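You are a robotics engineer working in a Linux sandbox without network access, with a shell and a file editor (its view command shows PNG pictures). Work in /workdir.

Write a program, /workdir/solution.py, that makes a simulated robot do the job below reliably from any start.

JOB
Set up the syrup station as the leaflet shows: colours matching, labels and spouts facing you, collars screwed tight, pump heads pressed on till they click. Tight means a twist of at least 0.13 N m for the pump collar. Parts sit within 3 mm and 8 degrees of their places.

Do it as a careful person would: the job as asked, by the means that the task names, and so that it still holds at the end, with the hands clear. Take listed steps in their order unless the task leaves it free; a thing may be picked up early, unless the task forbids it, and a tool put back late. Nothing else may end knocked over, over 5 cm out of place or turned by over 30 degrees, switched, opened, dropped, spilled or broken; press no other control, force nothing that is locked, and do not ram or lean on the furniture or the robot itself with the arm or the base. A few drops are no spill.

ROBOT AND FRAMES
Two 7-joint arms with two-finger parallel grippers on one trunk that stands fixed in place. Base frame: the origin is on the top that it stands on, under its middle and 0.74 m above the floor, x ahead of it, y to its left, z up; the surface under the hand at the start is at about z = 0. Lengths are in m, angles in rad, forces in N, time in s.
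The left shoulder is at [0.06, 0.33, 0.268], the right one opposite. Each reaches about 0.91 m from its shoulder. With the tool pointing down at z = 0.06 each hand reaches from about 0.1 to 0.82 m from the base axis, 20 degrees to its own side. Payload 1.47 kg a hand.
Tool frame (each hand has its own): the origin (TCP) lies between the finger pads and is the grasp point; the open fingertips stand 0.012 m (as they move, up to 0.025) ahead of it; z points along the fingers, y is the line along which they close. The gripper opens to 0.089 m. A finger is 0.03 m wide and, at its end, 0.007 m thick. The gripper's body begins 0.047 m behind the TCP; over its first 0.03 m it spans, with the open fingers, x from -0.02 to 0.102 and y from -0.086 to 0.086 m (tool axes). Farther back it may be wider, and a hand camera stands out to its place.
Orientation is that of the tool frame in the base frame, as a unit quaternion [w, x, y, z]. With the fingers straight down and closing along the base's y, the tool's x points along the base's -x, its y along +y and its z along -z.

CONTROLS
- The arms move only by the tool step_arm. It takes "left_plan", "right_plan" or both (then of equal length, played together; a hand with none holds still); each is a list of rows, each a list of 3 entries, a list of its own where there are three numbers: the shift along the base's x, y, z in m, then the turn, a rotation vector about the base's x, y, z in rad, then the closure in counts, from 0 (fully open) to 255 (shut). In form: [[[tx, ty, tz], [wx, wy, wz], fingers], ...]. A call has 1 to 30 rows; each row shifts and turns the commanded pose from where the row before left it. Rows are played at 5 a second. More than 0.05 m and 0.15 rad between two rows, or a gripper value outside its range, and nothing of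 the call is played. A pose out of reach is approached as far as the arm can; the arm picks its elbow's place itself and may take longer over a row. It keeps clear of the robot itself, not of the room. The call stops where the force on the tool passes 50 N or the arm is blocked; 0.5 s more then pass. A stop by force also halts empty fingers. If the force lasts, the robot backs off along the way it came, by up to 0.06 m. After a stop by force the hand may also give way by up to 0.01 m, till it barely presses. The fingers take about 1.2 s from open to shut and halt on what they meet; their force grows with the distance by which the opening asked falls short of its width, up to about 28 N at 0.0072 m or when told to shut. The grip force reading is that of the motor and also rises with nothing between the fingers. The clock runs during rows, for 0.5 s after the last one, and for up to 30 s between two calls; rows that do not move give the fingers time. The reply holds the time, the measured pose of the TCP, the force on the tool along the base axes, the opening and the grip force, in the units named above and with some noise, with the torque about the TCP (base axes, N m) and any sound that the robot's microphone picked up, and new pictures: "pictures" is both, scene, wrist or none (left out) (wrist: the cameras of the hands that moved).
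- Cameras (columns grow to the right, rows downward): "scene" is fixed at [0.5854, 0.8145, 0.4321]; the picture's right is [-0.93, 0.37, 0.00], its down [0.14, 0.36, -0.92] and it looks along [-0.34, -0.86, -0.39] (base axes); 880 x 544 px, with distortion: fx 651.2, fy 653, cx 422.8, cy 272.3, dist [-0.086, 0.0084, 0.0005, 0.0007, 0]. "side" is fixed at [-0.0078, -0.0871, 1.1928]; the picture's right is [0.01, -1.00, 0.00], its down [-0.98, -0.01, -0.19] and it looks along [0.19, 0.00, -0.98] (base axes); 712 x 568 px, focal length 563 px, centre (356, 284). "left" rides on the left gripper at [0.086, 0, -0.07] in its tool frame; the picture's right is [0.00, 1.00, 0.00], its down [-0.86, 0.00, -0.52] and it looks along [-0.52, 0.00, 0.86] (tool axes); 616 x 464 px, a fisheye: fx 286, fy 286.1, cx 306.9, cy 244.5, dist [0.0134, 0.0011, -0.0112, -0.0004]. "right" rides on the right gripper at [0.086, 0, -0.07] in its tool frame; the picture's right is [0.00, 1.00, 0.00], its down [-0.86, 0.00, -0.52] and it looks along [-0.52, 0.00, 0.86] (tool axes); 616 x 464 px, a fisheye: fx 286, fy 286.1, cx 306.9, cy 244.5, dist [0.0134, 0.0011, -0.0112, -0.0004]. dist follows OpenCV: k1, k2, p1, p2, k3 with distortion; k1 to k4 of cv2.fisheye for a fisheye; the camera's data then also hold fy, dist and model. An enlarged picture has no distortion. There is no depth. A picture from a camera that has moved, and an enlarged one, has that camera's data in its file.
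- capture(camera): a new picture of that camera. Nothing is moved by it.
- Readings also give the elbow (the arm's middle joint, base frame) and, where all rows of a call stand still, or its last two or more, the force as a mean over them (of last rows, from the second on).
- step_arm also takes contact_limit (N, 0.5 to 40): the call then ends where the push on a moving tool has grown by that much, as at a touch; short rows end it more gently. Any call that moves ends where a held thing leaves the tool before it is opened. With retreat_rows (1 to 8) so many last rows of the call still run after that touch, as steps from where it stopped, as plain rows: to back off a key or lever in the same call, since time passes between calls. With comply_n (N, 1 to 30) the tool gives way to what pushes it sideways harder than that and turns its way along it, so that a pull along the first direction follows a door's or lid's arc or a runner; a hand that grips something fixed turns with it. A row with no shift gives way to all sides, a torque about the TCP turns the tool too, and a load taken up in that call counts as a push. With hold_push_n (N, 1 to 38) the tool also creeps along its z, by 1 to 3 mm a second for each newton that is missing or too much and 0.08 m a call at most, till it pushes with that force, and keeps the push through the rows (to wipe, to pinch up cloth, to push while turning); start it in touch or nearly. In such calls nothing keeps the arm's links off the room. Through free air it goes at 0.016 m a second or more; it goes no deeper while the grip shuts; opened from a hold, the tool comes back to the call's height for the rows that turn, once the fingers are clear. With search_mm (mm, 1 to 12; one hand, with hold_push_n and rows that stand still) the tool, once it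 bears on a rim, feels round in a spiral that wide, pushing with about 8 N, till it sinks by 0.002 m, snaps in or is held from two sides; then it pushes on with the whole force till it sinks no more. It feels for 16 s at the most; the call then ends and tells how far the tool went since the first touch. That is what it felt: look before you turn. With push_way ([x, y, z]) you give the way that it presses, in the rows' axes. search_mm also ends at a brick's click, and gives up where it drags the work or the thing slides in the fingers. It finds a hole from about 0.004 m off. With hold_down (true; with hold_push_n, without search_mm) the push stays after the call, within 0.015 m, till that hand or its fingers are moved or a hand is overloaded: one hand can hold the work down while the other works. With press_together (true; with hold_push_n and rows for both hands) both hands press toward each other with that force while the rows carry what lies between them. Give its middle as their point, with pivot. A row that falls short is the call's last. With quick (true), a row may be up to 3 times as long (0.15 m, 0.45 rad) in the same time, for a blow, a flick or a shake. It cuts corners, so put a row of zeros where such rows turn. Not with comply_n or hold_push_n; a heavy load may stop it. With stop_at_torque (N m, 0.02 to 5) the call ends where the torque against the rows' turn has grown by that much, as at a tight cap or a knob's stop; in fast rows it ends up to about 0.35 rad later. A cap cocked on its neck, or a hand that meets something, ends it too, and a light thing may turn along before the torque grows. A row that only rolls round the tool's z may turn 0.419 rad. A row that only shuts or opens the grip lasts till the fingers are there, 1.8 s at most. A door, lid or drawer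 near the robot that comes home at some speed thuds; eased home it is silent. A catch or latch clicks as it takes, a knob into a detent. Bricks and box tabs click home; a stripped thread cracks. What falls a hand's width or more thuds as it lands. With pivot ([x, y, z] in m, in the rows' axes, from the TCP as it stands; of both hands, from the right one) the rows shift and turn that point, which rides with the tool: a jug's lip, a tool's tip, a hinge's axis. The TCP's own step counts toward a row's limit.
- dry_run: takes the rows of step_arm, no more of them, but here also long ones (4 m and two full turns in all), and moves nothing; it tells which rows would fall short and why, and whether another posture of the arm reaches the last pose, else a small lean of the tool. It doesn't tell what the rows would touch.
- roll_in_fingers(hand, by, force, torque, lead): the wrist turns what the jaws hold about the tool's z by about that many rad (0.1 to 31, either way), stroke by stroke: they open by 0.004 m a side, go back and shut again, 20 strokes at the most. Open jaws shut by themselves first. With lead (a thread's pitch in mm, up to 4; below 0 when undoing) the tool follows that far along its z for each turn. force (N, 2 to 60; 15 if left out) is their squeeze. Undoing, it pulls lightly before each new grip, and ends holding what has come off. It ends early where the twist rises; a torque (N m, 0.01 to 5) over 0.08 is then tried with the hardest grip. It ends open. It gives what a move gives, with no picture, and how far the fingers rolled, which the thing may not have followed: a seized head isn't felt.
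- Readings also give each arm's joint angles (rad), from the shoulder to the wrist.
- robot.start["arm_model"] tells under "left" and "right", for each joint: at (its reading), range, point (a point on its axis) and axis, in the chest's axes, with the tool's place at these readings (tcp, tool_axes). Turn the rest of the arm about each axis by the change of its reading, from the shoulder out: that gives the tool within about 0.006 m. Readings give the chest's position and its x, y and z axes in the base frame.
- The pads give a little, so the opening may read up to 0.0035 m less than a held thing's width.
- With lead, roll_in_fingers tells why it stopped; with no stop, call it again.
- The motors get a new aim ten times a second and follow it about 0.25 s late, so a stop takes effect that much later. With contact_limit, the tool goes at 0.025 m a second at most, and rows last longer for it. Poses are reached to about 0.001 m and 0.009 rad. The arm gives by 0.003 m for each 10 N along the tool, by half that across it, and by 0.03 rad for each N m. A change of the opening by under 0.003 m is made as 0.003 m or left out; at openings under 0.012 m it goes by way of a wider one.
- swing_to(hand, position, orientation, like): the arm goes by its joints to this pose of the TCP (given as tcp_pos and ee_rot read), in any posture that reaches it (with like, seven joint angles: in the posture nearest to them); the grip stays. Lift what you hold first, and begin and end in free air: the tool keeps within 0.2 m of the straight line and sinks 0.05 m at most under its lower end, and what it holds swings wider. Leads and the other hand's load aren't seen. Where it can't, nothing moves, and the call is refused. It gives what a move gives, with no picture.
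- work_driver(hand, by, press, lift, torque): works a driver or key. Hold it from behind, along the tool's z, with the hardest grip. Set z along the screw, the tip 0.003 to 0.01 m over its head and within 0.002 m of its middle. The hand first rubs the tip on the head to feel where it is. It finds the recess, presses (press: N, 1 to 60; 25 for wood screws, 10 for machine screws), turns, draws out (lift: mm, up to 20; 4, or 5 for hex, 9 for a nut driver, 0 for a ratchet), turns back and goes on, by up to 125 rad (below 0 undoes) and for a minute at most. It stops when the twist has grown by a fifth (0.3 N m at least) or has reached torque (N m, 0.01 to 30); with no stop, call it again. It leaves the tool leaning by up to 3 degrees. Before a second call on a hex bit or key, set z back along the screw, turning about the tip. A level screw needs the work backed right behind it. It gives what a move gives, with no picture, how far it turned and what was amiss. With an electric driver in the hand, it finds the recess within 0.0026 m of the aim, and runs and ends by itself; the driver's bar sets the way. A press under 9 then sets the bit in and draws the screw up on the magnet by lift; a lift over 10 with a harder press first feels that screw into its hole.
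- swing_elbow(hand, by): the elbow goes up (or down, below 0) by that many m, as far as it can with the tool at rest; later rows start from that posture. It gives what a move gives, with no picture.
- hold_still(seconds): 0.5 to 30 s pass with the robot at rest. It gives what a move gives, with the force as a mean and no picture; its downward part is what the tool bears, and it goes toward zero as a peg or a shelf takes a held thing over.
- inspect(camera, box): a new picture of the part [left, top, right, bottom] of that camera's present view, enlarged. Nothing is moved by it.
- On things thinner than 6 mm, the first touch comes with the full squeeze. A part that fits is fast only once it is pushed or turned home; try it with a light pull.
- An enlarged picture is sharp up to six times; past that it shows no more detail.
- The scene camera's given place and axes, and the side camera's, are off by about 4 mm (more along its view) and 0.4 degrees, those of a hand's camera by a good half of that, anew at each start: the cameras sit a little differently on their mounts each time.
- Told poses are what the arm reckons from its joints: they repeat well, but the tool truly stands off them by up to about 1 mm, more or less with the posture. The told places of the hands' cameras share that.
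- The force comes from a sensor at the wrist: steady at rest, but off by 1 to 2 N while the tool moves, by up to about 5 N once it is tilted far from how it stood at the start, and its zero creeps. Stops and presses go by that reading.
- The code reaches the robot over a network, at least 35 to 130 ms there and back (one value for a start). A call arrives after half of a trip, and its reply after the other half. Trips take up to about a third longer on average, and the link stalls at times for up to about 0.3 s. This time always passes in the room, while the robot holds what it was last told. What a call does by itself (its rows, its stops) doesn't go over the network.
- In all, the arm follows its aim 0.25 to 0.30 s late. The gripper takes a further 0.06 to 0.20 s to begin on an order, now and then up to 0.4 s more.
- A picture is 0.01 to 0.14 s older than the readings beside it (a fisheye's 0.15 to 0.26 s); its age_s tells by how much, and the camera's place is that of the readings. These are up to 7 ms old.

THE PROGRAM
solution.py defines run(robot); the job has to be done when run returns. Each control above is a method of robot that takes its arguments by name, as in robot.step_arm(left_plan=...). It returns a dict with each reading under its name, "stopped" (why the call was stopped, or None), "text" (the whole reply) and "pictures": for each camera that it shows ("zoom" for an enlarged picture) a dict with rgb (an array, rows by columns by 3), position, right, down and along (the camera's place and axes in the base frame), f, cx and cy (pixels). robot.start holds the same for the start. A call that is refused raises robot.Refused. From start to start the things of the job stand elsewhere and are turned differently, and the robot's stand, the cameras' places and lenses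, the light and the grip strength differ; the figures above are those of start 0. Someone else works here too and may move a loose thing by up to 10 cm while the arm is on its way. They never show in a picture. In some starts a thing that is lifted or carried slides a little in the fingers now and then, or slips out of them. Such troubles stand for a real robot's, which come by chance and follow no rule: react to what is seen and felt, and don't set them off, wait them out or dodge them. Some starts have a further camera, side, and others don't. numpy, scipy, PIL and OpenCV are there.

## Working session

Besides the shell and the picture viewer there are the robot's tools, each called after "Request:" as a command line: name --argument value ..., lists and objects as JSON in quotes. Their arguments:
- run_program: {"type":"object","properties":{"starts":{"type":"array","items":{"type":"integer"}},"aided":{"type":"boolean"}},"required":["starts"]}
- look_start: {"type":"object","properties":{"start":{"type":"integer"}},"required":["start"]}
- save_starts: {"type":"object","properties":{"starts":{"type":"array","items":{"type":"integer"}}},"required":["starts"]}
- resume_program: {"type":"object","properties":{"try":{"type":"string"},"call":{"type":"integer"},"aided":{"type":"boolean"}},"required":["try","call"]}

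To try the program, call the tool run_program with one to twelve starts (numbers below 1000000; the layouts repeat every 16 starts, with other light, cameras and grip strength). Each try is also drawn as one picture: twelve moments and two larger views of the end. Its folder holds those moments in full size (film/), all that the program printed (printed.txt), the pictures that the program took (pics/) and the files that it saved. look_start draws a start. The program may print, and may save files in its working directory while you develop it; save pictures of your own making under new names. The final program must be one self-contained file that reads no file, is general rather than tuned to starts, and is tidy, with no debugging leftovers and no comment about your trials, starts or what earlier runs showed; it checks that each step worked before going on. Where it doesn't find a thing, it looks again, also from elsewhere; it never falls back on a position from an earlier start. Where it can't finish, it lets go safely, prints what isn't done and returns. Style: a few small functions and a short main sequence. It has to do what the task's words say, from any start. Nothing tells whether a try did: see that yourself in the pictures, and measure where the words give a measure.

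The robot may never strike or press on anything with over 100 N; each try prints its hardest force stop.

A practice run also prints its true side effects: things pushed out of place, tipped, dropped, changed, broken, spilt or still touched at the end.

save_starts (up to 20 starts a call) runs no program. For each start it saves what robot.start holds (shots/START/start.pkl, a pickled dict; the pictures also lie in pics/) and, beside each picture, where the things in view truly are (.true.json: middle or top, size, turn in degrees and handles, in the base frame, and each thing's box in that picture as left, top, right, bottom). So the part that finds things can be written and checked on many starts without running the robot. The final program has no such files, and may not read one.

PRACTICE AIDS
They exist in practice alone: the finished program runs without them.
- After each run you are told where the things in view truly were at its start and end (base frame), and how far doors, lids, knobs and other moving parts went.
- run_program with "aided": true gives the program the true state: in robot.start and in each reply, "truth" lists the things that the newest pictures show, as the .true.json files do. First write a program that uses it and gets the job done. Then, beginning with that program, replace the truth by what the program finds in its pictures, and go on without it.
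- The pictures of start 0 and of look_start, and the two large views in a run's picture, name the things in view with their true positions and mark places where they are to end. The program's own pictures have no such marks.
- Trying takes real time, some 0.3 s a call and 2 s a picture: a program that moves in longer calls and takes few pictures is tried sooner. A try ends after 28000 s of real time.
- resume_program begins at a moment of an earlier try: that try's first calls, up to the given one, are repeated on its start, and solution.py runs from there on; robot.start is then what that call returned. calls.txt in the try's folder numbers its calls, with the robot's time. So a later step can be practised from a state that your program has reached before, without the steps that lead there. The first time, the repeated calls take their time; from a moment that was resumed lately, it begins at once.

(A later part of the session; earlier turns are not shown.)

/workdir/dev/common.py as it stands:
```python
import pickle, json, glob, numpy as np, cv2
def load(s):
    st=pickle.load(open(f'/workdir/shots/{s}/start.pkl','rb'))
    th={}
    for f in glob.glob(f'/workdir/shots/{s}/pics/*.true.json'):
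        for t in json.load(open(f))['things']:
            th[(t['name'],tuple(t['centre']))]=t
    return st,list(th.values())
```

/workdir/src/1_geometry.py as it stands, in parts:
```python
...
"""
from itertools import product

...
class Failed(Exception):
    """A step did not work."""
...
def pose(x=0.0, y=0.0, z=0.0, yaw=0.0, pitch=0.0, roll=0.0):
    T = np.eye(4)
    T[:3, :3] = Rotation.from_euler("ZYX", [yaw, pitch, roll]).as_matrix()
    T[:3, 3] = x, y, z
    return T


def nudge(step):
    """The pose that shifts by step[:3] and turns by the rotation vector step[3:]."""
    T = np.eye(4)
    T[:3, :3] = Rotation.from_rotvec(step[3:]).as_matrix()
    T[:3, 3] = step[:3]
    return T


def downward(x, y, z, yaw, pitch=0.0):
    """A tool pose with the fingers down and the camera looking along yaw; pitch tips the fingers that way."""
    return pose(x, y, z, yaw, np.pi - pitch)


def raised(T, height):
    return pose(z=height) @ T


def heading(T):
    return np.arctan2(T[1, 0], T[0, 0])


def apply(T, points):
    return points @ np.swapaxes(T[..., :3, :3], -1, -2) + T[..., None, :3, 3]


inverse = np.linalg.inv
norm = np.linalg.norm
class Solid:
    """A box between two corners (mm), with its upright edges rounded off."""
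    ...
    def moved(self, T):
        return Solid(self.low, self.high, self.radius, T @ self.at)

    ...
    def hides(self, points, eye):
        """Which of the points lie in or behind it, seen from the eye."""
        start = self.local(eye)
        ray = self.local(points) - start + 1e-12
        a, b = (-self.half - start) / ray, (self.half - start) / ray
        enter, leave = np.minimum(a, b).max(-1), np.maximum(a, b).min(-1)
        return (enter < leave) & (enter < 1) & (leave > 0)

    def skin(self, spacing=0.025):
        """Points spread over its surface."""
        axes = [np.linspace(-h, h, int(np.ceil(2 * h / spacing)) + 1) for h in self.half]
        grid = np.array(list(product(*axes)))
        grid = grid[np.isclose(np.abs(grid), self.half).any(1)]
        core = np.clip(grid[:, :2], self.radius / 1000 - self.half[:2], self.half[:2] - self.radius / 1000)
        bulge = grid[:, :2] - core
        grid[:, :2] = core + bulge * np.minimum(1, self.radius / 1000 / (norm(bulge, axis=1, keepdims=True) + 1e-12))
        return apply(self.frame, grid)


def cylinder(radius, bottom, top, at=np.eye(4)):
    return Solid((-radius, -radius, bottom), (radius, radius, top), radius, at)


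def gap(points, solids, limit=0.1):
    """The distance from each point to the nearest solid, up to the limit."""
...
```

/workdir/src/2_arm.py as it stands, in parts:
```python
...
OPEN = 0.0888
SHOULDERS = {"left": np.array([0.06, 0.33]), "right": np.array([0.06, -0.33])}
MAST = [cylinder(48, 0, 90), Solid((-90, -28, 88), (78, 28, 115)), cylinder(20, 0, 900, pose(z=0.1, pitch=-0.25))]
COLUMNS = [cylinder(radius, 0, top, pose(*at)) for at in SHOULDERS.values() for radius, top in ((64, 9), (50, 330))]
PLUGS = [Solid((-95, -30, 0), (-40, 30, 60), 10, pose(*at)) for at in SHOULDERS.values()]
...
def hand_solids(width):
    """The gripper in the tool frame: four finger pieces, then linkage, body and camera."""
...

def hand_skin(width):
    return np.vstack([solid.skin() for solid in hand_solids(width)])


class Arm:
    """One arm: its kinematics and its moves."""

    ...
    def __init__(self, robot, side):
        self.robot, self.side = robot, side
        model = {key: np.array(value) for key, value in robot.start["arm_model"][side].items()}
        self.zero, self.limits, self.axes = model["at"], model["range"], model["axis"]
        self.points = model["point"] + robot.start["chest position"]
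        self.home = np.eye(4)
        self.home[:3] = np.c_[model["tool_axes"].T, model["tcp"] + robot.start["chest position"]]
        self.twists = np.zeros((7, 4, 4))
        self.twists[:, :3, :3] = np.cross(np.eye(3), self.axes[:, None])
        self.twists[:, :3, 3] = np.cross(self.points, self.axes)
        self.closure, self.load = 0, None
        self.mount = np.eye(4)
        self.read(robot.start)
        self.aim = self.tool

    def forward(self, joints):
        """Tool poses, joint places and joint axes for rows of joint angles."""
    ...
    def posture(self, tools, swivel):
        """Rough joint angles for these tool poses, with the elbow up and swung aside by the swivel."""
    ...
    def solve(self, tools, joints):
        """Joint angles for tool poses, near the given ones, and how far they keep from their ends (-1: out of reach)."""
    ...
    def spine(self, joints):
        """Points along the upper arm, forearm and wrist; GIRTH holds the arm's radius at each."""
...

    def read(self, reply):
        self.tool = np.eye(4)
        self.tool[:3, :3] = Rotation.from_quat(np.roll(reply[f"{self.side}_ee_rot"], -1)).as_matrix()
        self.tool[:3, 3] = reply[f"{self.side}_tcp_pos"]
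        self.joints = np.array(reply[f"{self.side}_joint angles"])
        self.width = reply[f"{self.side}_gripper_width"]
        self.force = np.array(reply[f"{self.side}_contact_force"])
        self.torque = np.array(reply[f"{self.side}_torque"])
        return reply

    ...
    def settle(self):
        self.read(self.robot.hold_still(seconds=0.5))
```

View /workdir/dev/t.png

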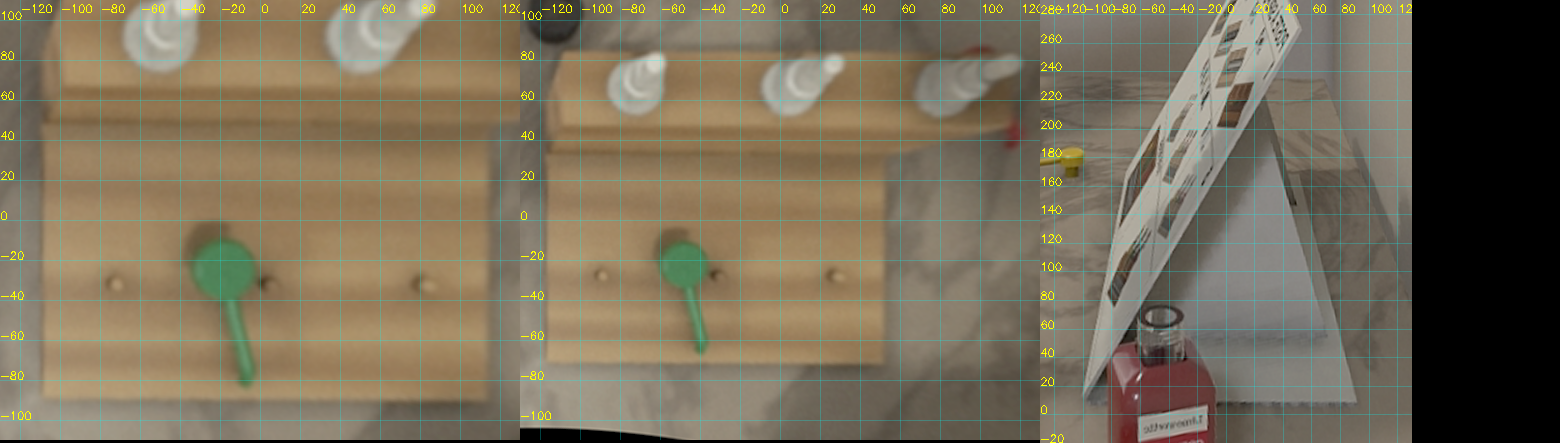

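```bash
cd /workdir && cat > src/3_things.py <<'EOF'
# ---------------------------------------------------------------- the things of the job

def along_x(x, z):
    """A frame on the part's middle plane whose z points along the part's x."""
    return pose(x / 1000, 0, z / 1000, pitch=np.pi / 2)


SHAPES = {
    "rack": [Solid((-78, -140, 0), (78, 140, 16)), Solid((-8, -140, 16), (78, 140, 42))],
    "stand": [Solid((-87.5, -110, 0), (87.5, 110, 10)), Solid((47, -110, 10), (84, 110, 100))]
    + [cylinder(3, 10, 19, pose(-0.031, y)) for y in (-0.075, 0, 0.075)],
    "leaflet": [Solid((-2, -210, 0), (2, 210, 306), at=pose(-0.0965, pitch=0.524)),
                Solid((-45, -210, 0), (97, 210, 85)), Solid((5, -210, 0), (70, 210, 175))],
    "pan": [Solid((-26, -120, 0), (26, 120, 16))],
    "grate": [Solid((-22, -116, 0), (22, 116, 20))],
    "bottle": [Solid((-28, -28, 0), (28, 28, 88), 6), cylinder(20, 88, 101), cylinder(13.5, 101, 122)],
    "pump": [cylinder(13.5, 0, 4), cylinder(9, 4, 18), cylinder(6, 18, 29), cylinder(4, 29, 39), cylinder(3, -88, 0)],
    "collar": [cylinder(17.75, 0, 17)],
    "head": [cylinder(14, 13, 27), cylinder(7.25, 0, 13), cylinder(3.5, -59, -13, along_x(0, 20))],
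}


class Thing:
    def __init__(self, kind, colour=None):
        self.kind, self.colour = kind, colour
        self.pose, self.placed = None, False

    def __str__(self):
        return f"{self.colour} {self.kind}" if self.colour else self.kind

    def solids(self):
        return [] if self.pose is None else [solid.moved(self.pose) for solid in SHAPES[self.kind]]

    def middle(self):
        return self.solids()[0].frame[:3, 3]


def skin_of(solids):
    return np.vstack([solid.skin() for solid in solids])


EOF
cat > src/4_view.py <<'EOF'
# ---------------------------------------------------------------- pictures

def camera_pose(picture):
    T = np.eye(4)
    T[:3] = np.array([picture[key] for key in ("right", "down", "along", "position")]).T
    return T


class View:
    """A picture of a hand's camera, the camera's pose, and the solids that block its sight."""

    def __init__(self, picture, camera, blinds):
        self.picture, self.camera, self.blinds = picture, camera, blinds
        self.eye = camera[:3, 3]
        self.size = np.array(picture["rgb"].shape[1::-1])

    def project(self, points):
        lens, local = self.picture, (points - self.eye) @ self.camera[:3, :3]
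        if lens.get("model") == "fisheye":
            reach = np.hypot(local[..., :1], local[..., 1:2]) + 1e-9
            angle = np.arctan2(reach, local[..., 2:])
            flat = local[..., :2] / reach * angle * np.polyval([*lens["dist"][::-1], 1], np.minimum(angle, 1.2) ** 2)
        else:
            flat = local[..., :2] / np.maximum(local[..., 2:], 1e-3)
        return flat * [lens["f"], lens.get("fy", lens["f"])] + [lens["cx"], lens["cy"]]

    def shows(self, points, others=()):
        """Which points lie inside the picture with nothing known in front of them."""
        pixels, rays = self.project(points), points - self.eye
        seen = ((pixels > 3) & (pixels < self.size - 3)).all(-1) & (rays @ self.camera[:3, 2] > 0.52 * norm(rays, axis=-1))
        for solid in [*self.blinds, *others]:
            seen[seen] = ~solid.hides(points[seen], self.eye)
        return seen


EOF
python - <<'EOF'
import re
s=open('/workdir/src/2_arm.py').read()
s=s.replace('''COLUMNS = [cylinder(radius, 0, top, pose(*at)) for at in SHOULDERS.values() for radius, top in ((64, 9), (50, 330))]''','''COLUMNS = [cylinder(*size, pose(*at)) for at in SHOULDERS.values() for size in ((64, 0, 9), (50, 0, 170), (75, 170, 330))]''')
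s=s.replace('''def hand_skin(width):
    return np.vstack([solid.skin() for solid in hand_solids(width)])


''','''@cache
def hand_skin(width):
    return np.vstack([solid.skin() for solid in hand_solids(width)])


''')
s=s.replace('''        self.closure, self.load = 0, None
        self.mount = np.eye(4)
        self.read(robot.start)
        self.aim = self.tool
''','''        self.closure, self.load, self.grasp = 0, None, None
        self.read(robot.start)
        self.aim = self.tool
        self.lens = robot.start["pictures"][side]
        self.mount = inverse(self.tool) @ camera_pose(self.lens)
''')
s=s.replace('''    def read(self, reply):''','''    def hand(self):
        return [solid.moved(self.tool) for solid in hand_solids(self.width)]

    def links(self):
        return [cylinder(radius, -radius, radius, pose(*point))
                for point, radius in zip(self.spine(self.joints[None])[0], 1000 * self.GIRTH)]

    def gaps(self, joints, skin, obstacles):
        """How far points on the tool, and the links, keep from the obstacles, for rows of joint angles."""
        links = gap(self.spine(joints), obstacles, 0.12) - self.GIRTH
        return np.c_[gap(apply(self.forward(joints)[0], skin), obstacles, 0.05), links[:, 2:]]

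    def read(self, reply):''')
s=s.replace('''        self.torque = np.array(reply[f"{self.side}_torque"])
''','''        if self.load:
            self.load.pose = self.tool @ self.grasp
''')
open('/workdir/src/2_arm.py','w').write(s+'\n\n')
s=open('/workdir/src/1_geometry.py').read()
s=s.replace('from itertools import product','from functools import cache\nfrom itertools import pairwise, product').replace('spacing=0.025','spacing=0.012')
open('/workdir/src/1_geometry.py','w').write(s)
EOF
cat > src/6_scene.py <<'EOF'
# ---------------------------------------------------------------- the room and the ways through it

COLOURS = ("red", "green", "yellow")
TABLE = Solid((-2000, -2000, -200), (2000, 2000, 0))
BOUNDS = [Solid((430, -2000, 0), (900, 2000, 2000)),
          Solid((-2000, 900, 0), (900, 1400, 2000)), Solid((-2000, -1400, 0), (900, -900, 2000))]


class Scene:
    """What is known of the room: the two arms and the things of the job."""

    def __init__(self, robot):
        self.robot = robot
        self.arms = [Arm(robot, side) for side in SHOULDERS]
        self.things = [Thing(kind) for kind in ("rack", "stand", "leaflet", "pan", "grate") + ("pump", "collar") * 3]
        self.things += [Thing(kind, colour) for kind in ("bottle", "head") for colour in COLOURS]
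        self.rack, self.stand, self.leaflet, self.pan, self.grate = self.things[:5]

    def other(self, arm):
        return self.arms[arm is self.arms[0]]

    def solids(self, but=()):
        return [solid for thing in self.things if thing not in but for solid in thing.solids()]

    def fixtures(self):
        """The table, the robot's trunk, and the bounds round the rack that the arms keep within."""
        bounds = [] if self.rack.pose is None else [solid.moved(self.rack.pose) for solid in BOUNDS]
        return [TABLE, *MAST, *COLUMNS, *PLUGS, *bounds]

    def obstacles(self, arm, but=()):
        other = self.other(arm)
        return self.fixtures() + other.links() + other.hand() + self.solids([arm.load, *but])

    def blinds(self):
        return MAST + COLUMNS + PLUGS + [solid for arm in self.arms for solid in arm.hand() + arm.links()[:-3]]


def outer_skin(arm):
    """Points on the hand and on what it holds, in the tool frame."""
    held = [apply(arm.grasp, skin_of(SHAPES[arm.load.kind]))] if arm.load else []
    return np.vstack([hand_skin(round(arm.width, 3))] + held)


def routes(arm, goal):
    """Lists of joint angles that lead to the goal, the shortest first."""
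    yield [goal]
    ends = arm.forward(np.array([arm.joints, goal]))[0]
    tools = []
    for end, radius, height, swing, turn in product(ends, (0.3, 0.45), (0.36, 0.48), (-0.7, 0, 0.7), (-1, 0, 1)):
        x, y = end[:2, 3] - SHOULDERS[arm.side]
        spot = SHOULDERS[arm.side] + radius * pose(yaw=np.arctan2(y, x) + swing)[:2, 0]
        tools.append(pose(*spot, height, swing + turn) @ nudge([0, 0, 0, *Rotation.from_matrix(end[:3, :3]).as_rotvec()]))
    tools = np.array(tools + [raised(end, height) for end in ends for height in (0.08, 0.18)])
    stops, slack = arm.solve(tools, arm.posture(tools, 0))
    lifted = [stop for stop, room in zip(stops[-3::2], slack[-3::2]) if room > 0]
    ways = [[stop, goal] for stop in stops[slack > 0.05]] + [lifted + [goal]]
    ways += [[lifted[0], stop, lifted[-1], goal] for stop in stops[slack > 0.05] if lifted]
    yield from sorted(ways, key=lambda way: norm(np.diff([arm.joints, *way], axis=0) * [3, 3, 1, 3, 1, 1, 1], axis=1).sum())


def subdivide(way, step):
    return np.vstack([np.linspace(a, b, int(np.abs((b - a) * [1, 1, 1, 1, 1, 1, 0.4]).max() / step) + 2)[1:]
                      for a, b in pairwise(way)])


def travel(scene, arm, goal):
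    """Takes the arm through free air to these joint angles, and keeps an open bottle upright on the way."""
    skin, obstacles, start = outer_skin(arm)[::3], scene.obstacles(arm), arm.joints
    margin = np.minimum(arm.gaps(np.array([start, goal]), skin, obstacles).min(0), 0.025).min() - 0.003
    for way in routes(arm, goal):
        samples = subdivide([arm.joints, *way], 0.04)
        if arm.load and arm.load.kind == "bottle" and (arm.forward(samples)[0] @ arm.grasp)[:, 2, 2].min() < 0.95:
            continue
        if all(arm.gaps(part, skin, obstacles).min() > margin for part in np.array_split(samples, len(samples) // 8 + 1)):
            try:
                if not all(arm.swing(joints) for joints in subdivide([arm.joints, *way], 1.3)):
                    raise Failed(f"the {arm.side} arm was stopped on its way")
                return
            except scene.robot.Refused:
                continue
    raise Failed(f"the {arm.side} arm has no free way")


def park(scene, arm):
    """Holds the hand high and out to its own side."""
    outward = np.sign(SHOULDERS[arm.side][1])
    tools = np.array([downward(*SHOULDERS[arm.side] + 0.33 * pose(yaw=angle)[:2, 0], 0.46, angle - outward * 1.7)
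                      for angle in outward * np.radians([90, 120, 150, 60])])
    postures = arm.solve(tools, arm.posture(tools, 0))[0]
    joints = postures[arm.gaps(postures, outer_skin(arm), scene.fixtures()).min(1).round(2).argmax()]
    if np.abs(joints - arm.joints).max() > 0.3:
        travel(scene, arm, joints)


def viewpoints(scene, arm, height=0.36):
    """Joint angles and camera poses from which this hand can look over the table."""
    tools = np.array([downward(x, y, height, yaw) for x, y, yaw in product(
        np.arange(-0.1, 0.6, 0.12), np.arange(-0.66, 0.67, 0.12), np.arange(8) * np.pi / 4)])
    joints, slack = arm.solve(tools, arm.posture(tools, 0))
    free = slack > 0.25
    free[free] = arm.gaps(joints[free], hand_skin(OPEN)[::5], scene.fixtures() + scene.solids()).min(1) > 0.04
    return joints[free], tools[free]


EOF
cat > dev/t_survey.py <<'EOF'
import pickle,time
KIND={'syrup rack':'rack','pump stand':'stand','leaflet':'leaflet','drip pan':'pan','drip grate':'grate','syrup pump':'pump','pump collar':'collar','pump head':'head'}
def true_pose(t):
    k=KIND.get(t['name'],'bottle');T=pose(*t['centre'][:2],t['foot_top_z'][0],np.radians(t['yaw']+90))
    if k=='head': T=T@pose(0.0225)
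    if k=='pump': T=T@pose(z=0.088)
    return k,T
def run(robot):
    S=Scene(robot);truth={};log=[]
    def note(r):
        for t in r.get('truth',[]): truth[(t['name'],tuple(np.round(t['centre'],2)))]=t
    def sync():
        for th in S.things: th.pose=None
        for t in truth.values():
            k,T=true_pose(t)
            free=[th for th in S.things if th.kind==k and th.pose is None]
            if free: free[0].pose=T
    note(robot.start);sync()
    if S.rack.pose is None:
        for a in S.arms: note(robot.capture(camera=a.side))
        note(robot.capture(camera='scene'));sync()
        if S.rack.pose is None:
            ps=np.mean([th.pose[:3,3] for th in S.things if th.kind=='pump'],0);S.rack.pose=pose(ps[0]-0.01,ps[1]+0.3);print('guess rack')
    rack=S.rack.pose
    zoomed={}
    def shoot(a,tag,only=None):
        a.settle();r=robot.capture(camera=a.side);note(r);sync()
        if S.rack.pose is None: S.rack.pose=rack
        p=r['pictures'][a.side];v=View(p,a.tool@a.mount,S.blinds())
        rec=dict(tag=tag,side=a.side,pic=p,tool=a.tool,joints=[b.joints for b in S.arms],tools=[b.tool for b in S.arms],width=a.width,zooms=[])
        for th in S.things:
            if th.pose is None or th.kind=='leaflet' or (only and th.kind not in only): continue
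            sk=skin_of(th.solids());key=(th.kind,tuple(th.pose[:2,3].round(2)))
            if not only and zoomed.get(key,0)>=(1 if th.kind in('pump','stand','rack') else 2): continue
            if v.shows(sk,S.solids([th,S.stand,S.rack])).mean()<0.85 or norm(th.middle()-v.eye)>0.62: continue
            u=v.project(sk);c=(u.min(0)+u.max(0))/2;h=max((u.max(0)-u.min(0)).max()*0.55+8,40)
            b=np.clip(np.r_[c-h,c+h],0,np.tile(v.size,2))
            z=robot.inspect(camera=a.side,box=[int(x) for x in b])['pictures']['zoom'];zoomed[key]=zoomed.get(key,0)+1
            rec['zooms'].append((th.kind,th.pose,z))
        log.append(rec);return v
    cells=apply(rack,np.array([(u,w,0.02) for u in np.arange(-0.5,0.33,0.04) for w in np.arange(-0.68,0.69,0.04)]))
    cells=cells[gap(cells,MAST+COLUMNS)>0.015];weight=np.ones(len(cells))
    def cover(v): return v.shows(cells,[s for th in S.things if th.kind in('bottle','stand','leaflet') for s in th.solids()])&(norm(cells-v.eye,axis=1)<0.6)
    for a in S.arms:
        t0=time.process_time()
        park(S,S.other(a))
        J,T=viewpoints(S,a);trunk=MAST+COLUMNS
        sk=apply(S.rack.pose,np.array([(u,w,0.04) for u in(-.08,0,.08) for w in(-.14,0,.14)]))
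        views=[View(a.lens,t@a.mount,trunk+[s.moved(t) for s in hand_solids(OPEN)]) for t in T]
        good=np.array([v.shows(sk).mean()-norm(v.eye-S.rack.middle()) for v in views])
        yaws=np.array([heading(t) for t in T]);print(a.side,len(T),'cpu',time.process_time()-t0)
        for i in range(3):
            k=good.argmax();good=good-0.5*np.maximum(np.cos(yaws-yaws[k])+0.3,0)
            travel(S,a,J[k]);v=shoot(a,'cal',('rack',));weight[cover(v)]*=0.3;print('cal',T[k][:3,3].round(2),round(yaws[k],2),a.joints)
        C=np.array([cover(v) for v in views]);mine=(cells[:,1]*np.sign(SHOULDERS[a.side][1])>-0.1)
        for i in range(4):
            k=(C@(weight*mine)).argmax();print('gain',round((C@(weight*mine))[k],1),T[k][:3,3].round(2),round(yaws[k],2))
            travel(S,a,J[k]);v=shoot(a,'survey');weight[cover(v)]*=0.15
            print('   err',np.round((a.tool-T[k])[:3,3],4),(a.joints-J[k]).round(2))
    print('unseen',(weight==1).mean(),'things',len(truth),'zoomed',len(zoomed))
    pickle.dump(dict(log=log,truth=list(truth.values()),start=robot.start),open('survey.pkl','wb'))
EOF
cat > dev/build.sh <<'EOF'
#!/bin/sh
cd /workdir && cat src/[0-9]*.py "$@" > solution.py && python -c "import ast;ast.parse(open('solution.py').read())" && wc -l solution.py
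EOF
chmod +x dev/build.sh; dev/build.sh dev/t_survey.py
```

```text
509 solution.py
```

Request:
run_program --starts '[16,17,18,19]' --aided true

```text
start 16: the program crashed; ended at 37 s after 28 calls; force stops 0; side effects: none; picture: runs/013_start16/film.png
truly, at the start (base frame, m): drip pan middle [0.102, 0.213, 0.008], turned -177.0 degrees; drip grate middle [0.319, 0.293, 0.01], turned -101.0 degrees; small grenadine bottle middle [0.553, 0.224, 0.061], turned 163.0 degrees; syrup pump middle [0.323, -0.265, 0.076], turned -90.0 degrees; small mint bottle middle [0.423, 0.206, 0.061], turned 90.0 degrees; syrup pump middle [0.323, -0.34, 0.076], turned -90.0 degrees; small lemon bottle middle [0.456, 0.393, 0.061], turned -92.0 degrees; syrup pump middle [0.323, -0.415, 0.076], turned -90.0 degrees; pump collar middle [0.18, -0.16, 0.009], turned -141.0 degrees; pump head middle [0.205, -0.531, 0.014], turned -93.0 degrees; pump collar middle [0.126, 0.101, 0.009], turned 134.0 degrees; pump head middle [0.092, -0.161, 0.014], turned 129.0 degrees; pump collar middle [0.083, -0.065, 0.009], turned -30.0 degrees; pump head middle [0.406, -0.298, 0.014], turned -115.0 degrees; pump stand middle [0.258, -0.34, 0.05], turned -90.0 degrees; syrup rack middle [0.312, -0.05, 0.021], turned -90.0 degrees
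truly, at the end (base frame, m): drip pan middle [0.102, 0.213, 0.008], turned -177.0 degrees; drip grate middle [0.319, 0.293, 0.01], turned -101.0 degrees; small grenadine bottle middle [0.553, 0.224, 0.061], turned 163.0 degrees; syrup pump middle [0.323, -0.265, 0.076], turned -90.0 degrees; small mint bottle middle [0.423, 0.206, 0.061], turned 90.0 degrees; syrup pump middle [0.323, -0.34, 0.076], turned -90.0 degrees; small lemon bottle middle [0.456, 0.393, 0.061], turned -92.0 degrees; syrup pump middle [0.323, -0.415, 0.076], turned -90.0 degrees; pump collar middle [0.18, -0.16, 0.009], turned -141.0 degrees; pump head middle [0.205, -0.531, 0.014], turned -93.0 degrees; pump collar middle [0.126, 0.101, 0.009], turned 134.0 degrees; pump head middle [0.092, -0.161, 0.014], turned 129.0 degrees; pump collar middle [0.083, -0.065, 0.009], turned -30.0 degrees; pump head middle [0.406, -0.298, 0.014], turned -115.0 degrees
left 261 cpu 0.34753645499999997
cal [ 0.38 -0.06  0.36] 3.14 [ 0.871  0.099  0.017  1.546 -0.007  1.497 -2.25 ]
cal [ 0.26 -0.06  0.36] -0.0 [ 1.052 -0.129  0.04   1.805  0.003  1.468  1.093]
cal [0.26 0.06 0.36] -1.57 [ 0.922 -0.473  0.007  2.11   0.007  1.504 -0.639]
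gain 0.0 [-0.1   0.18  0.36] 3.14
   err [0.0002 0.0001 0.0006] [-0.07  0.    0.04 -0.    0.03  0.   -0.04]
gain 0.0 [-0.1   0.18  0.36] 3.14
   err [0.0002 0.0001 0.0006] [-0.07  0.    0.04 -0.    0.03  0.   -0.04]
gain 0.0 [-0.1   0.18  0.36] 3.14
   err [0.0002 0.0001 0.0006] [-0.07  0.    0.04 -0.    0.03  0.   -0.04]
gain 0.0 [-0.1   0.18  0.36] 3.14
   err [0.0002 0.0001 0.0006] [-0.07  0.    0.04 -0.    0.03  0.   -0.04]
Traceback (most recent call last):
  File "solution.py", line 494, in run
    park(S,S.other(a))
    ~~~~^^^^^^^^^^^^^^
  File "solution.py", line 436, in park
    travel(scene, arm, joints)
    ~~~~~~^^^^^^^^^^^^^^^^^^^^
  File "solution.py", line 425, in travel
    raise Failed(f"the {arm.side} arm has no free way")
<run_path>.Failed: the left arm has no free way

start 17: the program crashed; ended at 0 s after 0 calls; force stops 0; side effects: none; picture: runs/013_start17/film.png
truly, at the start (base frame, m): drip pan middle [0.519, 0.464, 0.008], turned -135.0 degrees; drip grate middle [0.35, 0.494, 0.01], turned -160.0 degrees; small grenadine bottle middle [0.53, 0.357, 0.061], turned 24.0 degrees; syrup pump middle [0.295, -0.023, 0.076], turned -133.0 degrees; small mint bottle middle [0.662, 0.24, 0.061], turned 69.0 degrees; syrup pump middle [0.244, -0.078, 0.076], turned -133.0 degrees; small lemon bottle middle [0.718, 0.367, 0.061], turned -122.0 degrees; syrup pump middle [0.192, -0.133, 0.076], turned -133.0 degrees; pump collar middle [0.209, 0.241, 0.009], turned -12.0 degrees; pump head middle [0.064, -0.138, 0.014], turned -60.0 degrees; pump collar middle [0.556, 0.142, 0.009], turned -148.0 degrees; pump head middle [0.133, -0.022, 0.024], turned -31.0 degrees; pump collar middle [0.063, 0.176, 0.009], turned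 99.0 degrees; pump head middle [-0.02, 0.203, 0.014], turned -96.0 degrees; leaflet middle [0.574, -0.058, 0.133], turned -132.0 degrees; syrup rack middle [0.397, 0.168, 0.021], turned -135.0 degrees
truly, at the end (base frame, m): drip pan middle [0.519, 0.464, 0.008], turned -135.0 degrees; drip grate middle [0.35, 0.494, 0.01], turned -160.0 degrees; small grenadine bottle middle [0.53, 0.357, 0.061], turned 24.0 degrees; syrup pump middle [0.295, -0.023, 0.076], turned -133.0 degrees; small mint bottle middle [0.662, 0.24, 0.061], turned 69.0 degrees; syrup pump middle [0.244, -0.078, 0.076], turned -133.0 degrees; small lemon bottle middle [0.718, 0.367, 0.061], turned -122.0 degrees; syrup pump middle [0.192, -0.133, 0.076], turned -133.0 degrees; pump collar middle [0.209, 0.241, 0.009], turned -12.0 degrees; pump head middle [0.064, -0.138, 0.014], turned -60.0 degrees; pump collar middle [0.556, 0.142, 0.009], turned -148.0 degrees; pump head middle [0.133, -0.022, 0.024], turned -31.0 degrees; pump collar middle [0.063, 0.176, 0.009], turned 99.0 degrees; pump head middle [-0.02, 0.203, 0.014], turned -96.0 degrees; leaflet middle [0.574, -0.058, 0.133], turned -132.0 degrees; syrup rack middle [0.397, 0.168, 0.021], turned -135.0 degrees
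Traceback (most recent call last):
  File "solution.py", line 494, in run
    park(S,S.other(a))
    ~~~~^^^^^^^^^^^^^^
  File "solution.py", line 436, in park
    travel(scene, arm, joints)
    ~~~~~~^^^^^^^^^^^^^^^^^^^^
  File "solution.py", line 425, in travel
    raise Failed(f"the {arm.side} arm has no free way")
<run_path>.Failed: the right arm has no free way

start 18: the program crashed; ended at 34 s after 25 calls; force stops 0; side effects: none; picture: runs/013_start18/film.png
truly, at the start (base frame, m): drip pan middle [0.226, 0.255, 0.008], turned -177.0 degrees; drip grate middle [0.186, 0.043, 0.01], turned -101.0 degrees; small grenadine bottle middle [0.355, 0.112, 0.061], turned -78.0 degrees; syrup pump middle [0.222, -0.459, 0.076], turned -87.0 degrees; small mint bottle middle [0.051, -0.183, 0.061], turned 174.0 degrees; syrup pump middle [0.226, -0.534, 0.076], turned -87.0 degrees; small lemon bottle middle [0.482, 0.066, 0.061], turned -15.0 degrees; syrup pump middle [0.23, -0.609, 0.076], turned -87.0 degrees; pump collar middle [0.142, -0.282, 0.009], turned -95.0 degrees; pump head middle [0.301, -0.615, 0.014], turned 9.0 degrees; pump collar middle [0.436, -0.443, 0.009], turned -11.0 degrees; pump head middle [0.089, -0.493, 0.024], turned 8.0 degrees; pump collar middle [0.19, -0.13, 0.009], turned 55.0 degrees; pump head middle [0.332, -0.463, 0.014], turned -170.0 degrees; leaflet middle [0.593, -0.209, 0.133], turned -92.0 degrees; syrup rack middle [0.312, -0.25, 0.021], turned -90.0 degrees
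truly, at the end (base frame, m): drip pan middle [0.226, 0.255, 0.008], turned -177.0 degrees; drip grate middle [0.186, 0.043, 0.01], turned -101.0 degrees; small grenadine bottle middle [0.355, 0.112, 0.061], turned -78.0 degrees; syrup pump middle [0.222, -0.459, 0.076], turned -87.0 degrees; small mint bottle middle [0.051, -0.183, 0.061], turned 174.0 degrees; syrup pump middle [0.226, -0.534, 0.076], turned -87.0 degrees; small lemon bottle middle [0.482, 0.066, 0.061], turned -15.0 degrees; syrup pump middle [0.23, -0.609, 0.076], turned -87.0 degrees; pump collar middle [0.142, -0.282, 0.009], turned -95.0 degrees; pump head middle [0.301, -0.615, 0.014], turned 9.0 degrees; pump collar middle [0.436, -0.443, 0.009], turned -11.0 degrees; pump head middle [0.089, -0.493, 0.024], turned 8.0 degrees; pump collar middle [0.19, -0.13, 0.009], turned 55.0 degrees; pump head middle [0.332, -0.463, 0.014], turned -170.0 degrees
left 186 cpu 0.28436546100000004
cal [ 0.38 -0.18  0.36] -2.36 [ 0.983  0.532  0.051  0.934 -0.028  1.677 -1.33 ]
cal [ 0.26 -0.18  0.36] -0.0 [ 1.18   0.265  0.023  1.326 -0.005  1.55   1.199]
cal [ 0.26 -0.18  0.36] 1.57 [ 1.204e+00  2.670e-01 -9.000e-03  1.325e+00  2.000e-03  1.550e+00
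  2.765e+00]
gain 0.0 [-0.1   0.18  0.36] 3.14
   err [ 0.0001 -0.0001  0.0001] [-0.06  0.    0.03 -0.    0.03  0.   -0.03]
gain 0.0 [-0.1   0.18  0.36] 3.14
   err [ 0.0001 -0.0001  0.0001] [-0.06  0.    0.03 -0.    0.03  0.   -0.03]
gain 0.0 [-0.1   0.18  0.36] 3.14
   err [ 0.0001 -0.0001  0.0001] [-0.06  0.    0.03 -0.    0.03  0.   -0.03]
gain 0.0 [-0.1   0.18  0.36] 3.14
   err [ 0.0001 -0.0001  0.0001] [-0.06  0.    0.03 -0.    0.03  0.   -0.03]
Traceback (most recent call last):
  File "solution.py", line 494, in run
    park(S,S.other(a))
    ~~~~^^^^^^^^^^^^^^
  File "solution.py", line 436, in park
    travel(scene, arm, joints)
    ~~~~~~^^^^^^^^^^^^^^^^^^^^
  File "solution.py", line 425, in travel
    raise Failed(f"the {arm.side} arm has no free way")
<run_path>.Failed: the left arm has no free way

start 19: the program ran to its end; ended at 85 s after 58 calls; force stops 0; side effects: none; picture: runs/013_start19/film.png
truly, at the start (base frame, m): drip pan middle [0.193, 0.282, 0.008], turned -91.0 degrees; drip grate middle [0.3, 0.341, 0.01], turned -100.0 degrees; small grenadine bottle middle [0.416, 0.273, 0.061], turned 19.0 degrees; syrup pump middle [0.356, -0.214, 0.076], turned -92.0 degrees; small mint bottle middle [0.039, 0.106, 0.061], turned -15.0 degrees; syrup pump middle [0.353, -0.289, 0.076], turned -92.0 degrees; small lemon bottle middle [0.549, 0.407, 0.061], turned 117.0 degrees; syrup pump middle [0.35, -0.364, 0.076], turned -92.0 degrees; pump collar middle [0.138, 0.015, 0.009], turned 52.0 degrees; pump head middle [0.362, -0.461, 0.014], turned -58.0 degrees; pump collar middle [0.432, -0.187, 0.009], turned 36.0 degrees; pump head middle [0.244, -0.262, 0.024], turned -78.0 degrees; pump collar middle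 [0.172, 0.095, 0.009], turned 30.0 degrees; pump head middle [0.464, 0.078, 0.014], turned 148.0 degrees; syrup rack middle [0.312, 0.0, 0.021], turned -90.0 degrees; leaflet middle [0.629, -0.016, 0.133], turned -91.0 degrees
truly, at the end (base frame, m): drip pan middle [0.193, 0.282, 0.008], turned -91.0 degrees; drip grate middle [0.3, 0.341, 0.01], turned -100.0 degrees; small grenadine bottle middle [0.416, 0.273, 0.061], turned 19.0 degrees; syrup pump middle [0.356, -0.214, 0.076], turned -92.0 degrees; small mint bottle middle [0.039, 0.106, 0.061], turned -15.0 degrees; syrup pump middle [0.353, -0.289, 0.076], turned -92.0 degrees; small lemon bottle middle [0.549, 0.407, 0.061], turned 117.0 degrees; syrup pump middle [0.35, -0.364, 0.076], turned -92.0 degrees; pump collar middle [0.138, 0.015, 0.009], turned 52.0 degrees; pump head middle [0.362, -0.461, 0.014], turned -58.0 degrees; pump collar middle [0.432, -0.187, 0.009], turned 36.0 degrees; pump head middle [0.244, -0.262, 0.024], turned -78.0 degrees; pump collar middle [0.172, 0.095, 0.009], turned 30.0 degrees; pump head middle [0.464, 0.078, 0.014], turned 148.0 degrees
left 261 cpu 0.3631109089999999
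cal [0.38 0.06 0.36] -2.36 [ 0.705 -0.199 -0.002  1.874 -0.003  1.466 -1.656]
cal [ 0.26 -0.06  0.36] 0.79 [ 1.009 -0.131  0.082  1.806  0.009  1.468  1.876]
cal [0.26 0.06 0.36] -0.79 [ 0.904 -0.476  0.021  2.114  0.01   1.501  0.134]
gain 0.0 [-0.1   0.18  0.36] 3.14
   err [ 0.0004  0.0002 -0.0001] [-0.06 -0.    0.03  0.    0.03  0.   -0.04]
gain 0.0 [-0.1   0.18  0.36] 3.14
   err [ 0.0005  0.0002 -0.0002] [-0.06 -0.    0.03  0.    0.03  0.   -0.04]
gain 0.0 [-0.1   0.18  0.36] 3.14
   err [ 0.0004  0.0002 -0.0002] [-0.06 -0.    0.03  0.    0.03  0.   -0.04]
gain 0.0 [-0.1   0.18  0.36] 3.14
   err [ 0.0005  0.0002 -0.0002] [-0.06 -0.    0.03  0.    0.03  0.   -0.04]
right 261 cpu 0.5459178760000003
cal [ 0.38 -0.06  0.36] 2.36 [ 0.658 -0.199  0.038  1.874  0.005  1.463 -1.658]
cal [0.26 0.06 0.36] -0.79 [ 0.972 -0.133  0.113  1.806  0.014  1.464  1.868]
cal [ 0.26 -0.06  0.36] 0.79 [ 0.908 -0.475  0.019  2.114  0.007  1.503  0.141]
gain 0.0 [-0.1  -0.66  0.36] 3.14
   err [0.0004 0.0001 0.0003] [ 0.06 -0.   -0.05  0.   -0.02  0.    0.02]
gain 0.0 [-0.1  -0.66  0.36] 3.14
   err [0.0004 0.0001 0.0003] [ 0.06 -0.   -0.05  0.   -0.02  0.    0.02]
gain 0.0 [-0.1  -0.66  0.36] 3.14
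   err [0.0004 0.0001 0.0003] [ 0.06 -0.   -0.05  0.   -0.02  0.    0.02]
gain 0.0 [-0.1  -0.66  0.36] 3.14
   err [0.0004 0.0001 0.0003] [ 0.06 -0.   -0.05  0.   -0.02  0.    0.02]
unseen 1.0 things 17 zoomed 0
```

```bash
cd /workdir && cat > dev/fake.py <<'EOF'
"""Kinematic stand-in for the robot, for testing planning logic offline."""
import sys,glob,pickle,numpy as np
sys.path.insert(0,'/workdir/dev')
from common import load
from scipy.spatial.transform import Rotation
def module(*extra):
    g={};src=''.join(open(f).read() for f in sorted(glob.glob('/workdir/src/[0-9]*.py'))+list(extra))
    open('/tmp/built.py','w').write(src)
    exec(compile(src,'/tmp/built.py','exec'),g);return g
class Fake:
    class Refused(Exception): pass
    def __init__(s,g,n,things=None):
        s.g=g;st,th=load(n%16);s.things=things or th;s.start=dict(st,truth=s.things)
        s.arms={k:g['Arm'](s,k) for k in('left','right')};s.q={k:a.joints.copy() for k,a in s.arms.items()};s.w={'left':.0888,'right':.0888};s.calls=0;s.path=0
    def reply(s,**k):
        r=dict(stopped=None,text='',truth=s.things,pictures={},time=0.);s.calls+=1
        for n,a in s.arms.items():
            T=a.forward(s.q[n][None])[0][0]
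            r[n+'_tcp_pos']=T[:3,3];r[n+'_ee_rot']=np.roll(Rotation.from_matrix(T[:3,:3]).as_quat(),1);r[n+'_joint angles']=s.q[n].copy();r[n+'_gripper_width']=s.w[n];r[n+'_contact_force']=[0,0,0]
        return dict(r,**k)
    def hold_still(s,seconds): return s.reply()
    def swing_to(s,hand,position,orientation,like):
        s.path+=np.abs(np.array(like)-s.q[hand]).max();s.q[hand]=np.array(like);return s.reply()
    def dry_run(s,**k): return dict(text='every row is in reach')
    def step_arm(s,**k):
        for n,a in s.arms.items():
            if n+'_plan' not in k: continue
            T=a.forward(s.q[n][None])[0][0]
            for d,w,c in k[n+'_plan']:
                T[:3,3]+=d;T[:3,:3]=Rotation.from_rotvec(w).as_matrix()@T[:3,:3];s.w[n]=.0888*(1-c/255)
            s.q[n]=a.solve(T[None],s.q[n][None])[0][0]
        return s.reply()
    def capture(s,camera):
        if camera not in s.arms: return s.reply()
        a=s.arms[camera];C=a.forward(s.q[camera][None])[0][0]@a.mount
        return s.reply(pictures={camera:dict(a.lens,right=C[:3,0],down=C[:3,1],along=C[:3,2],position=C[:3,3])})
    def inspect(s,camera,box): return s.reply(pictures={'zoom':{}})
EOF
python - <<'EOF'
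s=open('/workdir/src/2_arm.py').read()
s=s.replace('''    def links(self):''','''    def blinds(self):
        """What of this arm its own camera can't see through."""
        return self.hand()[:-2] + self.links()[:-3]

    def links(self):''')
open('/workdir/src/2_arm.py','w').write(s)
s=open('/workdir/src/6_scene.py').read()
s=s.replace('''    def blinds(self):
        return MAST + COLUMNS + PLUGS + [solid for arm in self.arms for solid in arm.hand() + arm.links()[:-3]]
''','''    def blinds(self, arm):
        return MAST + COLUMNS + PLUGS + arm.blinds() + self.other(arm).hand() + self.other(arm).links()
''')
open('/workdir/src/6_scene.py','w').write(s)
s=open('/workdir/dev/t_survey.py').read()
s=s.replace('S.blinds()','S.blinds(a)').replace('hand_solids(OPEN)]','hand_solids(OPEN)[:-2]]')
open('/workdir/dev/t_survey.py','w').write(s)
EOF
cd /tmp && cat > /tmp/t1.py <<'EOF'
import sys;sys.path.insert(0,'/workdir/dev')
from fake import *
g=module('/workdir/dev/t_survey.py')
np.set_printoptions(precision=2,suppress=True,linewidth=200)
tr=g['travel']
def travel(S,a,goal):
    try: tr(S,a,goal)
    except g['Failed']:
        print('FAIL',a.side,a.joints,goal,a.gaps(np.array([a.joints,goal]),g['outer_skin'](a),S.obstacles(a)).min(1));raise
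g['travel']=travel
import io,contextlib
for n in range(16):
    f=io.StringIO()
    try:
        with contextlib.redirect_stdout(f): g['run'](Fake(g,n))
    except g['Failed'] as e: pass
    print(n,f.getvalue().split('\n')[-2],[l.split()[1] for l in f.getvalue().split('\n') if l.startswith('gain')])
EOF
time python /tmp/t1.py
```

```text
0 unseen 0.05374823196605375 things 16 zoomed 13 ['154.4', '57.9', '25.6', '14.2', '160.2', '39.3', '15.7', '5.4']
1 FAIL right [ 0.58  0.2   0.16  1.63 -0.03  1.32 -2.4 ] [-1.57 -0.4   0.    1.75  0.    1.78  1.44] [ 0.05 -0.02] []
2 FAIL left [ 2.39 -0.87  0.    2.35 -0.    1.67 -0.75] [-2.62 -0.39  0.    1.75 -0.    1.78  1.44] [0.05 0.05] ['120.7', '45.0', '23.9', '6.0']
3 unseen 0.015580736543909348 things 16 zoomed 14 ['153.8', '41.8', '26.5', '12.1', '150.0', '35.2', '12.6', '7.9']
4 unseen 0.018387553041018388 things 16 zoomed 16 ['155.2', '58.1', '19.7', '14.3', '160.2', '37.4', '15.7', '5.4']
5 FAIL right [ 0.68  0.27  0.09  1.62 -0.02  1.26 -2.36] [-1.57 -0.4   0.    1.75 -0.    1.78  1.44] [ 0.05 -0.02] []
6 FAIL right [ 0.57  0.2   0.16  1.61 -0.03  1.33 -2.4 ] [-2.62 -0.4   0.    1.75 -0.    1.78  1.44] [0.05 0.05] []
7 unseen 0.04539007092198582 things 16 zoomed 15 ['144.0', '62.5', '21.1', '11.3', '173.9', '40.0', '12.5', '5.4']
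8 FAIL right [ 0.57  0.18  0.16  1.66 -0.03  1.29 -2.41] [-2.62 -0.4   0.    1.75 -0.    1.78  1.44] [0.05 0.05] []
9 FAIL right [ 0.34  0.37  0.37  1.43 -0.13  1.36 -2.43] [-2.62 -0.4   0.    1.75 -0.    1.78  1.44] [0.05 0.05] []
10 FAIL left [ 2.39 -0.87  0.    2.35  0.    1.67 -0.75] [-0.64  0.28  0.    1.31  0.    1.55  0.93] [0.05 0.05] ['168.4', '44.6', '38.0']
11 FAIL left [ 1.08 -1.04  0.    2.41 -0.    1.77 -0.49] [-2.62 -0.39  0.    1.75 -0.    1.78  1.44] [0.05 0.05] ['124.7', '55.6', '18.3', '8.4']
12 FAIL right [ 0.7   0.27  0.07  1.58 -0.02  1.3  -2.36] [-2.62 -0.39  0.    1.75  0.    1.78  1.44] [0.05 0.05] []
13 FAIL right [ 0.8   0.08  0.07  1.72 -0.01  1.33 -2.28] [-2.62 -0.4   0.    1.75 -0.    1.78  1.44] [0.05 0.05] []
14 FAIL right [ 0.52  0.17  0.2   1.73 -0.04  1.25 -2.42] [-2.62 -0.4   0.    1.75 -0.    1.78  1.44] [0.05 0.05] []
15 unseen 0.04526166902404526 things 16 zoomed 15 ['167.9', '46.5', '37.7', '13.3', '136.0', '30.8', '18.9', '5.7']
real	0m48.663s
user	0m48.418s
sys	0m0.149s
```

```bash
cd /workdir && python - <<'EOF'
s=open('/workdir/src/6_scene.py').read()
a=s.index('def routes(');b=s.index('def subdivide(')
s=s[:a]+'''def routes(arm, goal):
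    """Lists of joint angles that lead to the goal, the shortest first: straight, or rising and folding in to turn."""
    yield [goal]
    ends = np.array([arm.joints, goal])
    ways = []
    for radius, height, roll in product((1.0, 0.35, 0.21), (0.0, 0.36, 0.5), (None, *ends[:, 6], -2.2, 2.2)):
        seeds = ends.copy()
        seeds[:, 6] = ends[:, 6] if roll is None else roll
        tools = arm.forward(seeds)[0]
        reach = tools[:, :2, 3] - SHOULDERS[arm.side]
        tools[:, :2, 3] -= reach * np.maximum(0, 1 - radius / norm(reach, axis=1, keepdims=True))
        tools[:, 2, 3] = np.maximum(tools[:, 2, 3] + 0.06, height)
        stops, slack = arm.solve(tools, seeds)
        ways += [[*stops[used], goal] for used in ([0], [1], [0, 1]) if slack[used].min() > 0.02]
    yield from sorted(ways, key=lambda way: norm(np.diff([ends[0], *way], axis=0) * [3, 3, 1, 3, 1, 1, 1], axis=1).sum())


'''+s[b:]
a=s.index('def park(');b=s.index('def viewpoints(')
s=s[:a]+'''def park(scene, arm):
    """Holds the hand high and out to its own side."""
    outward = np.sign(SHOULDERS[arm.side][1])
    tools = np.array([downward(*SHOULDERS[arm.side] + 0.26 * pose(yaw=angle)[:2, 0], 0.52, angle - outward * 1.2)
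                      for angle in outward * np.radians([90, 120, 60, 30])])
    postures = arm.solve(tools, arm.posture(tools, 0))[0]
    joints = postures[np.minimum(arm.gaps(postures, outer_skin(arm), scene.fixtures()).min(1), 0.03).argmax()]
    if np.abs(joints - arm.joints).max() > 0.3:
        travel(scene, arm, joints)


'''+s[b:]
s=s.replace('''BOUNDS = [Solid((430, -2000, 0), (900, 2000, 2000)),
          Solid((-2000, 900, 0), (900, 1400, 2000)), Solid((-2000, -1400, 0), (900, -900, 2000))]''','''BOUNDS = [Solid((440, -2000, 0), (900, 2000, 2000)),
          Solid((-2000, 1000, 0), (900, 1400, 2000)), Solid((-2000, -1400, 0), (900, -1000, 2000))]''')
open('/workdir/src/6_scene.py','w').write(s)
EOF
cd /tmp; time python /tmp/t1.py
```

```text
0 unseen 0.05374823196605375 things 16 zoomed 13 ['154.4', '57.9', '25.6', '14.2', '160.2', '39.3', '15.7', '5.4']
1 unseen 0.09645390070921986 things 16 zoomed 12 ['159.3', '102.7', '36.4', '16.1', '51.1', '11.3', '3.6', '2.5']
2 unseen 0.03409090909090909 things 16 zoomed 13 ['120.7', '45.0', '23.9', '6.0', '194.5', '47.8', '22.4', '5.6']
3 unseen 0.015580736543909348 things 16 zoomed 14 ['153.8', '41.8', '26.5', '12.1', '150.0', '35.2', '12.6', '7.9']
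4 unseen 0.018387553041018388 things 16 zoomed 16 ['155.2', '58.1', '19.7', '14.3', '160.2', '37.4', '15.7', '5.4']
5 unseen 0.09078014184397164 things 16 zoomed 11 ['162.8', '102.7', '36.8', '16.1', '52.8', '11.3', '3.8', '1.3']
6 unseen 0.06930693069306931 things 16 zoomed 15 ['159.9', '53.5', '43.6', '21.9', '100.5', '32.3', '14.4', '5.8']
7 unseen 0.04539007092198582 things 16 zoomed 15 ['144.0', '62.5', '21.1', '11.3', '173.9', '40.0', '12.5', '5.4']
8 unseen 0.07539118065433854 things 16 zoomed 16 ['211.4', '57.8', '41.9', '27.4', '81.4', '29.7', '14.9', '4.0']
9 unseen 0.06223479490806223 things 16 zoomed 14 ['166.3', '49.6', '41.9', '17.5', '91.5', '30.1', '10.1', '8.0']
10 unseen 0.04526166902404526 things 16 zoomed 15 ['168.4', '44.6', '38.0', '14.7', '136.5', '35.0', '18.9', '6.3']
11 unseen 0.047954866008462625 things 16 zoomed 13 ['127.3', '41.1', '29.3', '7.0', '179.9', '39.7', '20.6', '12.3']
12 unseen 0.07507082152974505 things 16 zoomed 13 ['165.9', '50.5', '43.7', '21.1', '99.3', '29.7', '15.2', '6.0']
13 unseen 0.036775106082036775 things 16 zoomed 13 ['166.4', '49.1', '43.2', '17.9', '93.9', '30.1', '10.8', '7.9']
14 unseen 0.075177304964539 things 16 zoomed 11 ['174.9', '49.0', '48.0', '18.7', '94.7', '27.3', '15.2', '4.3']
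15 unseen 0.04526166902404526 things 16 zoomed 15 ['167.9', '46.5', '37.7', '13.3', '136.0', '30.8', '18.9', '5.7']
real	1m10.615s
user	1m10.180s
sys	0m0.161s
```

```bash
cd /workdir && sed -i "s/;print('cal'.*$//; s/;print('gain'.*$//; /print('   err'/d; s/;print(a.side,len(T).*$//" dev/t_survey.py && dev/build.sh dev/t_survey.py
```

```text
512 solution.py
```

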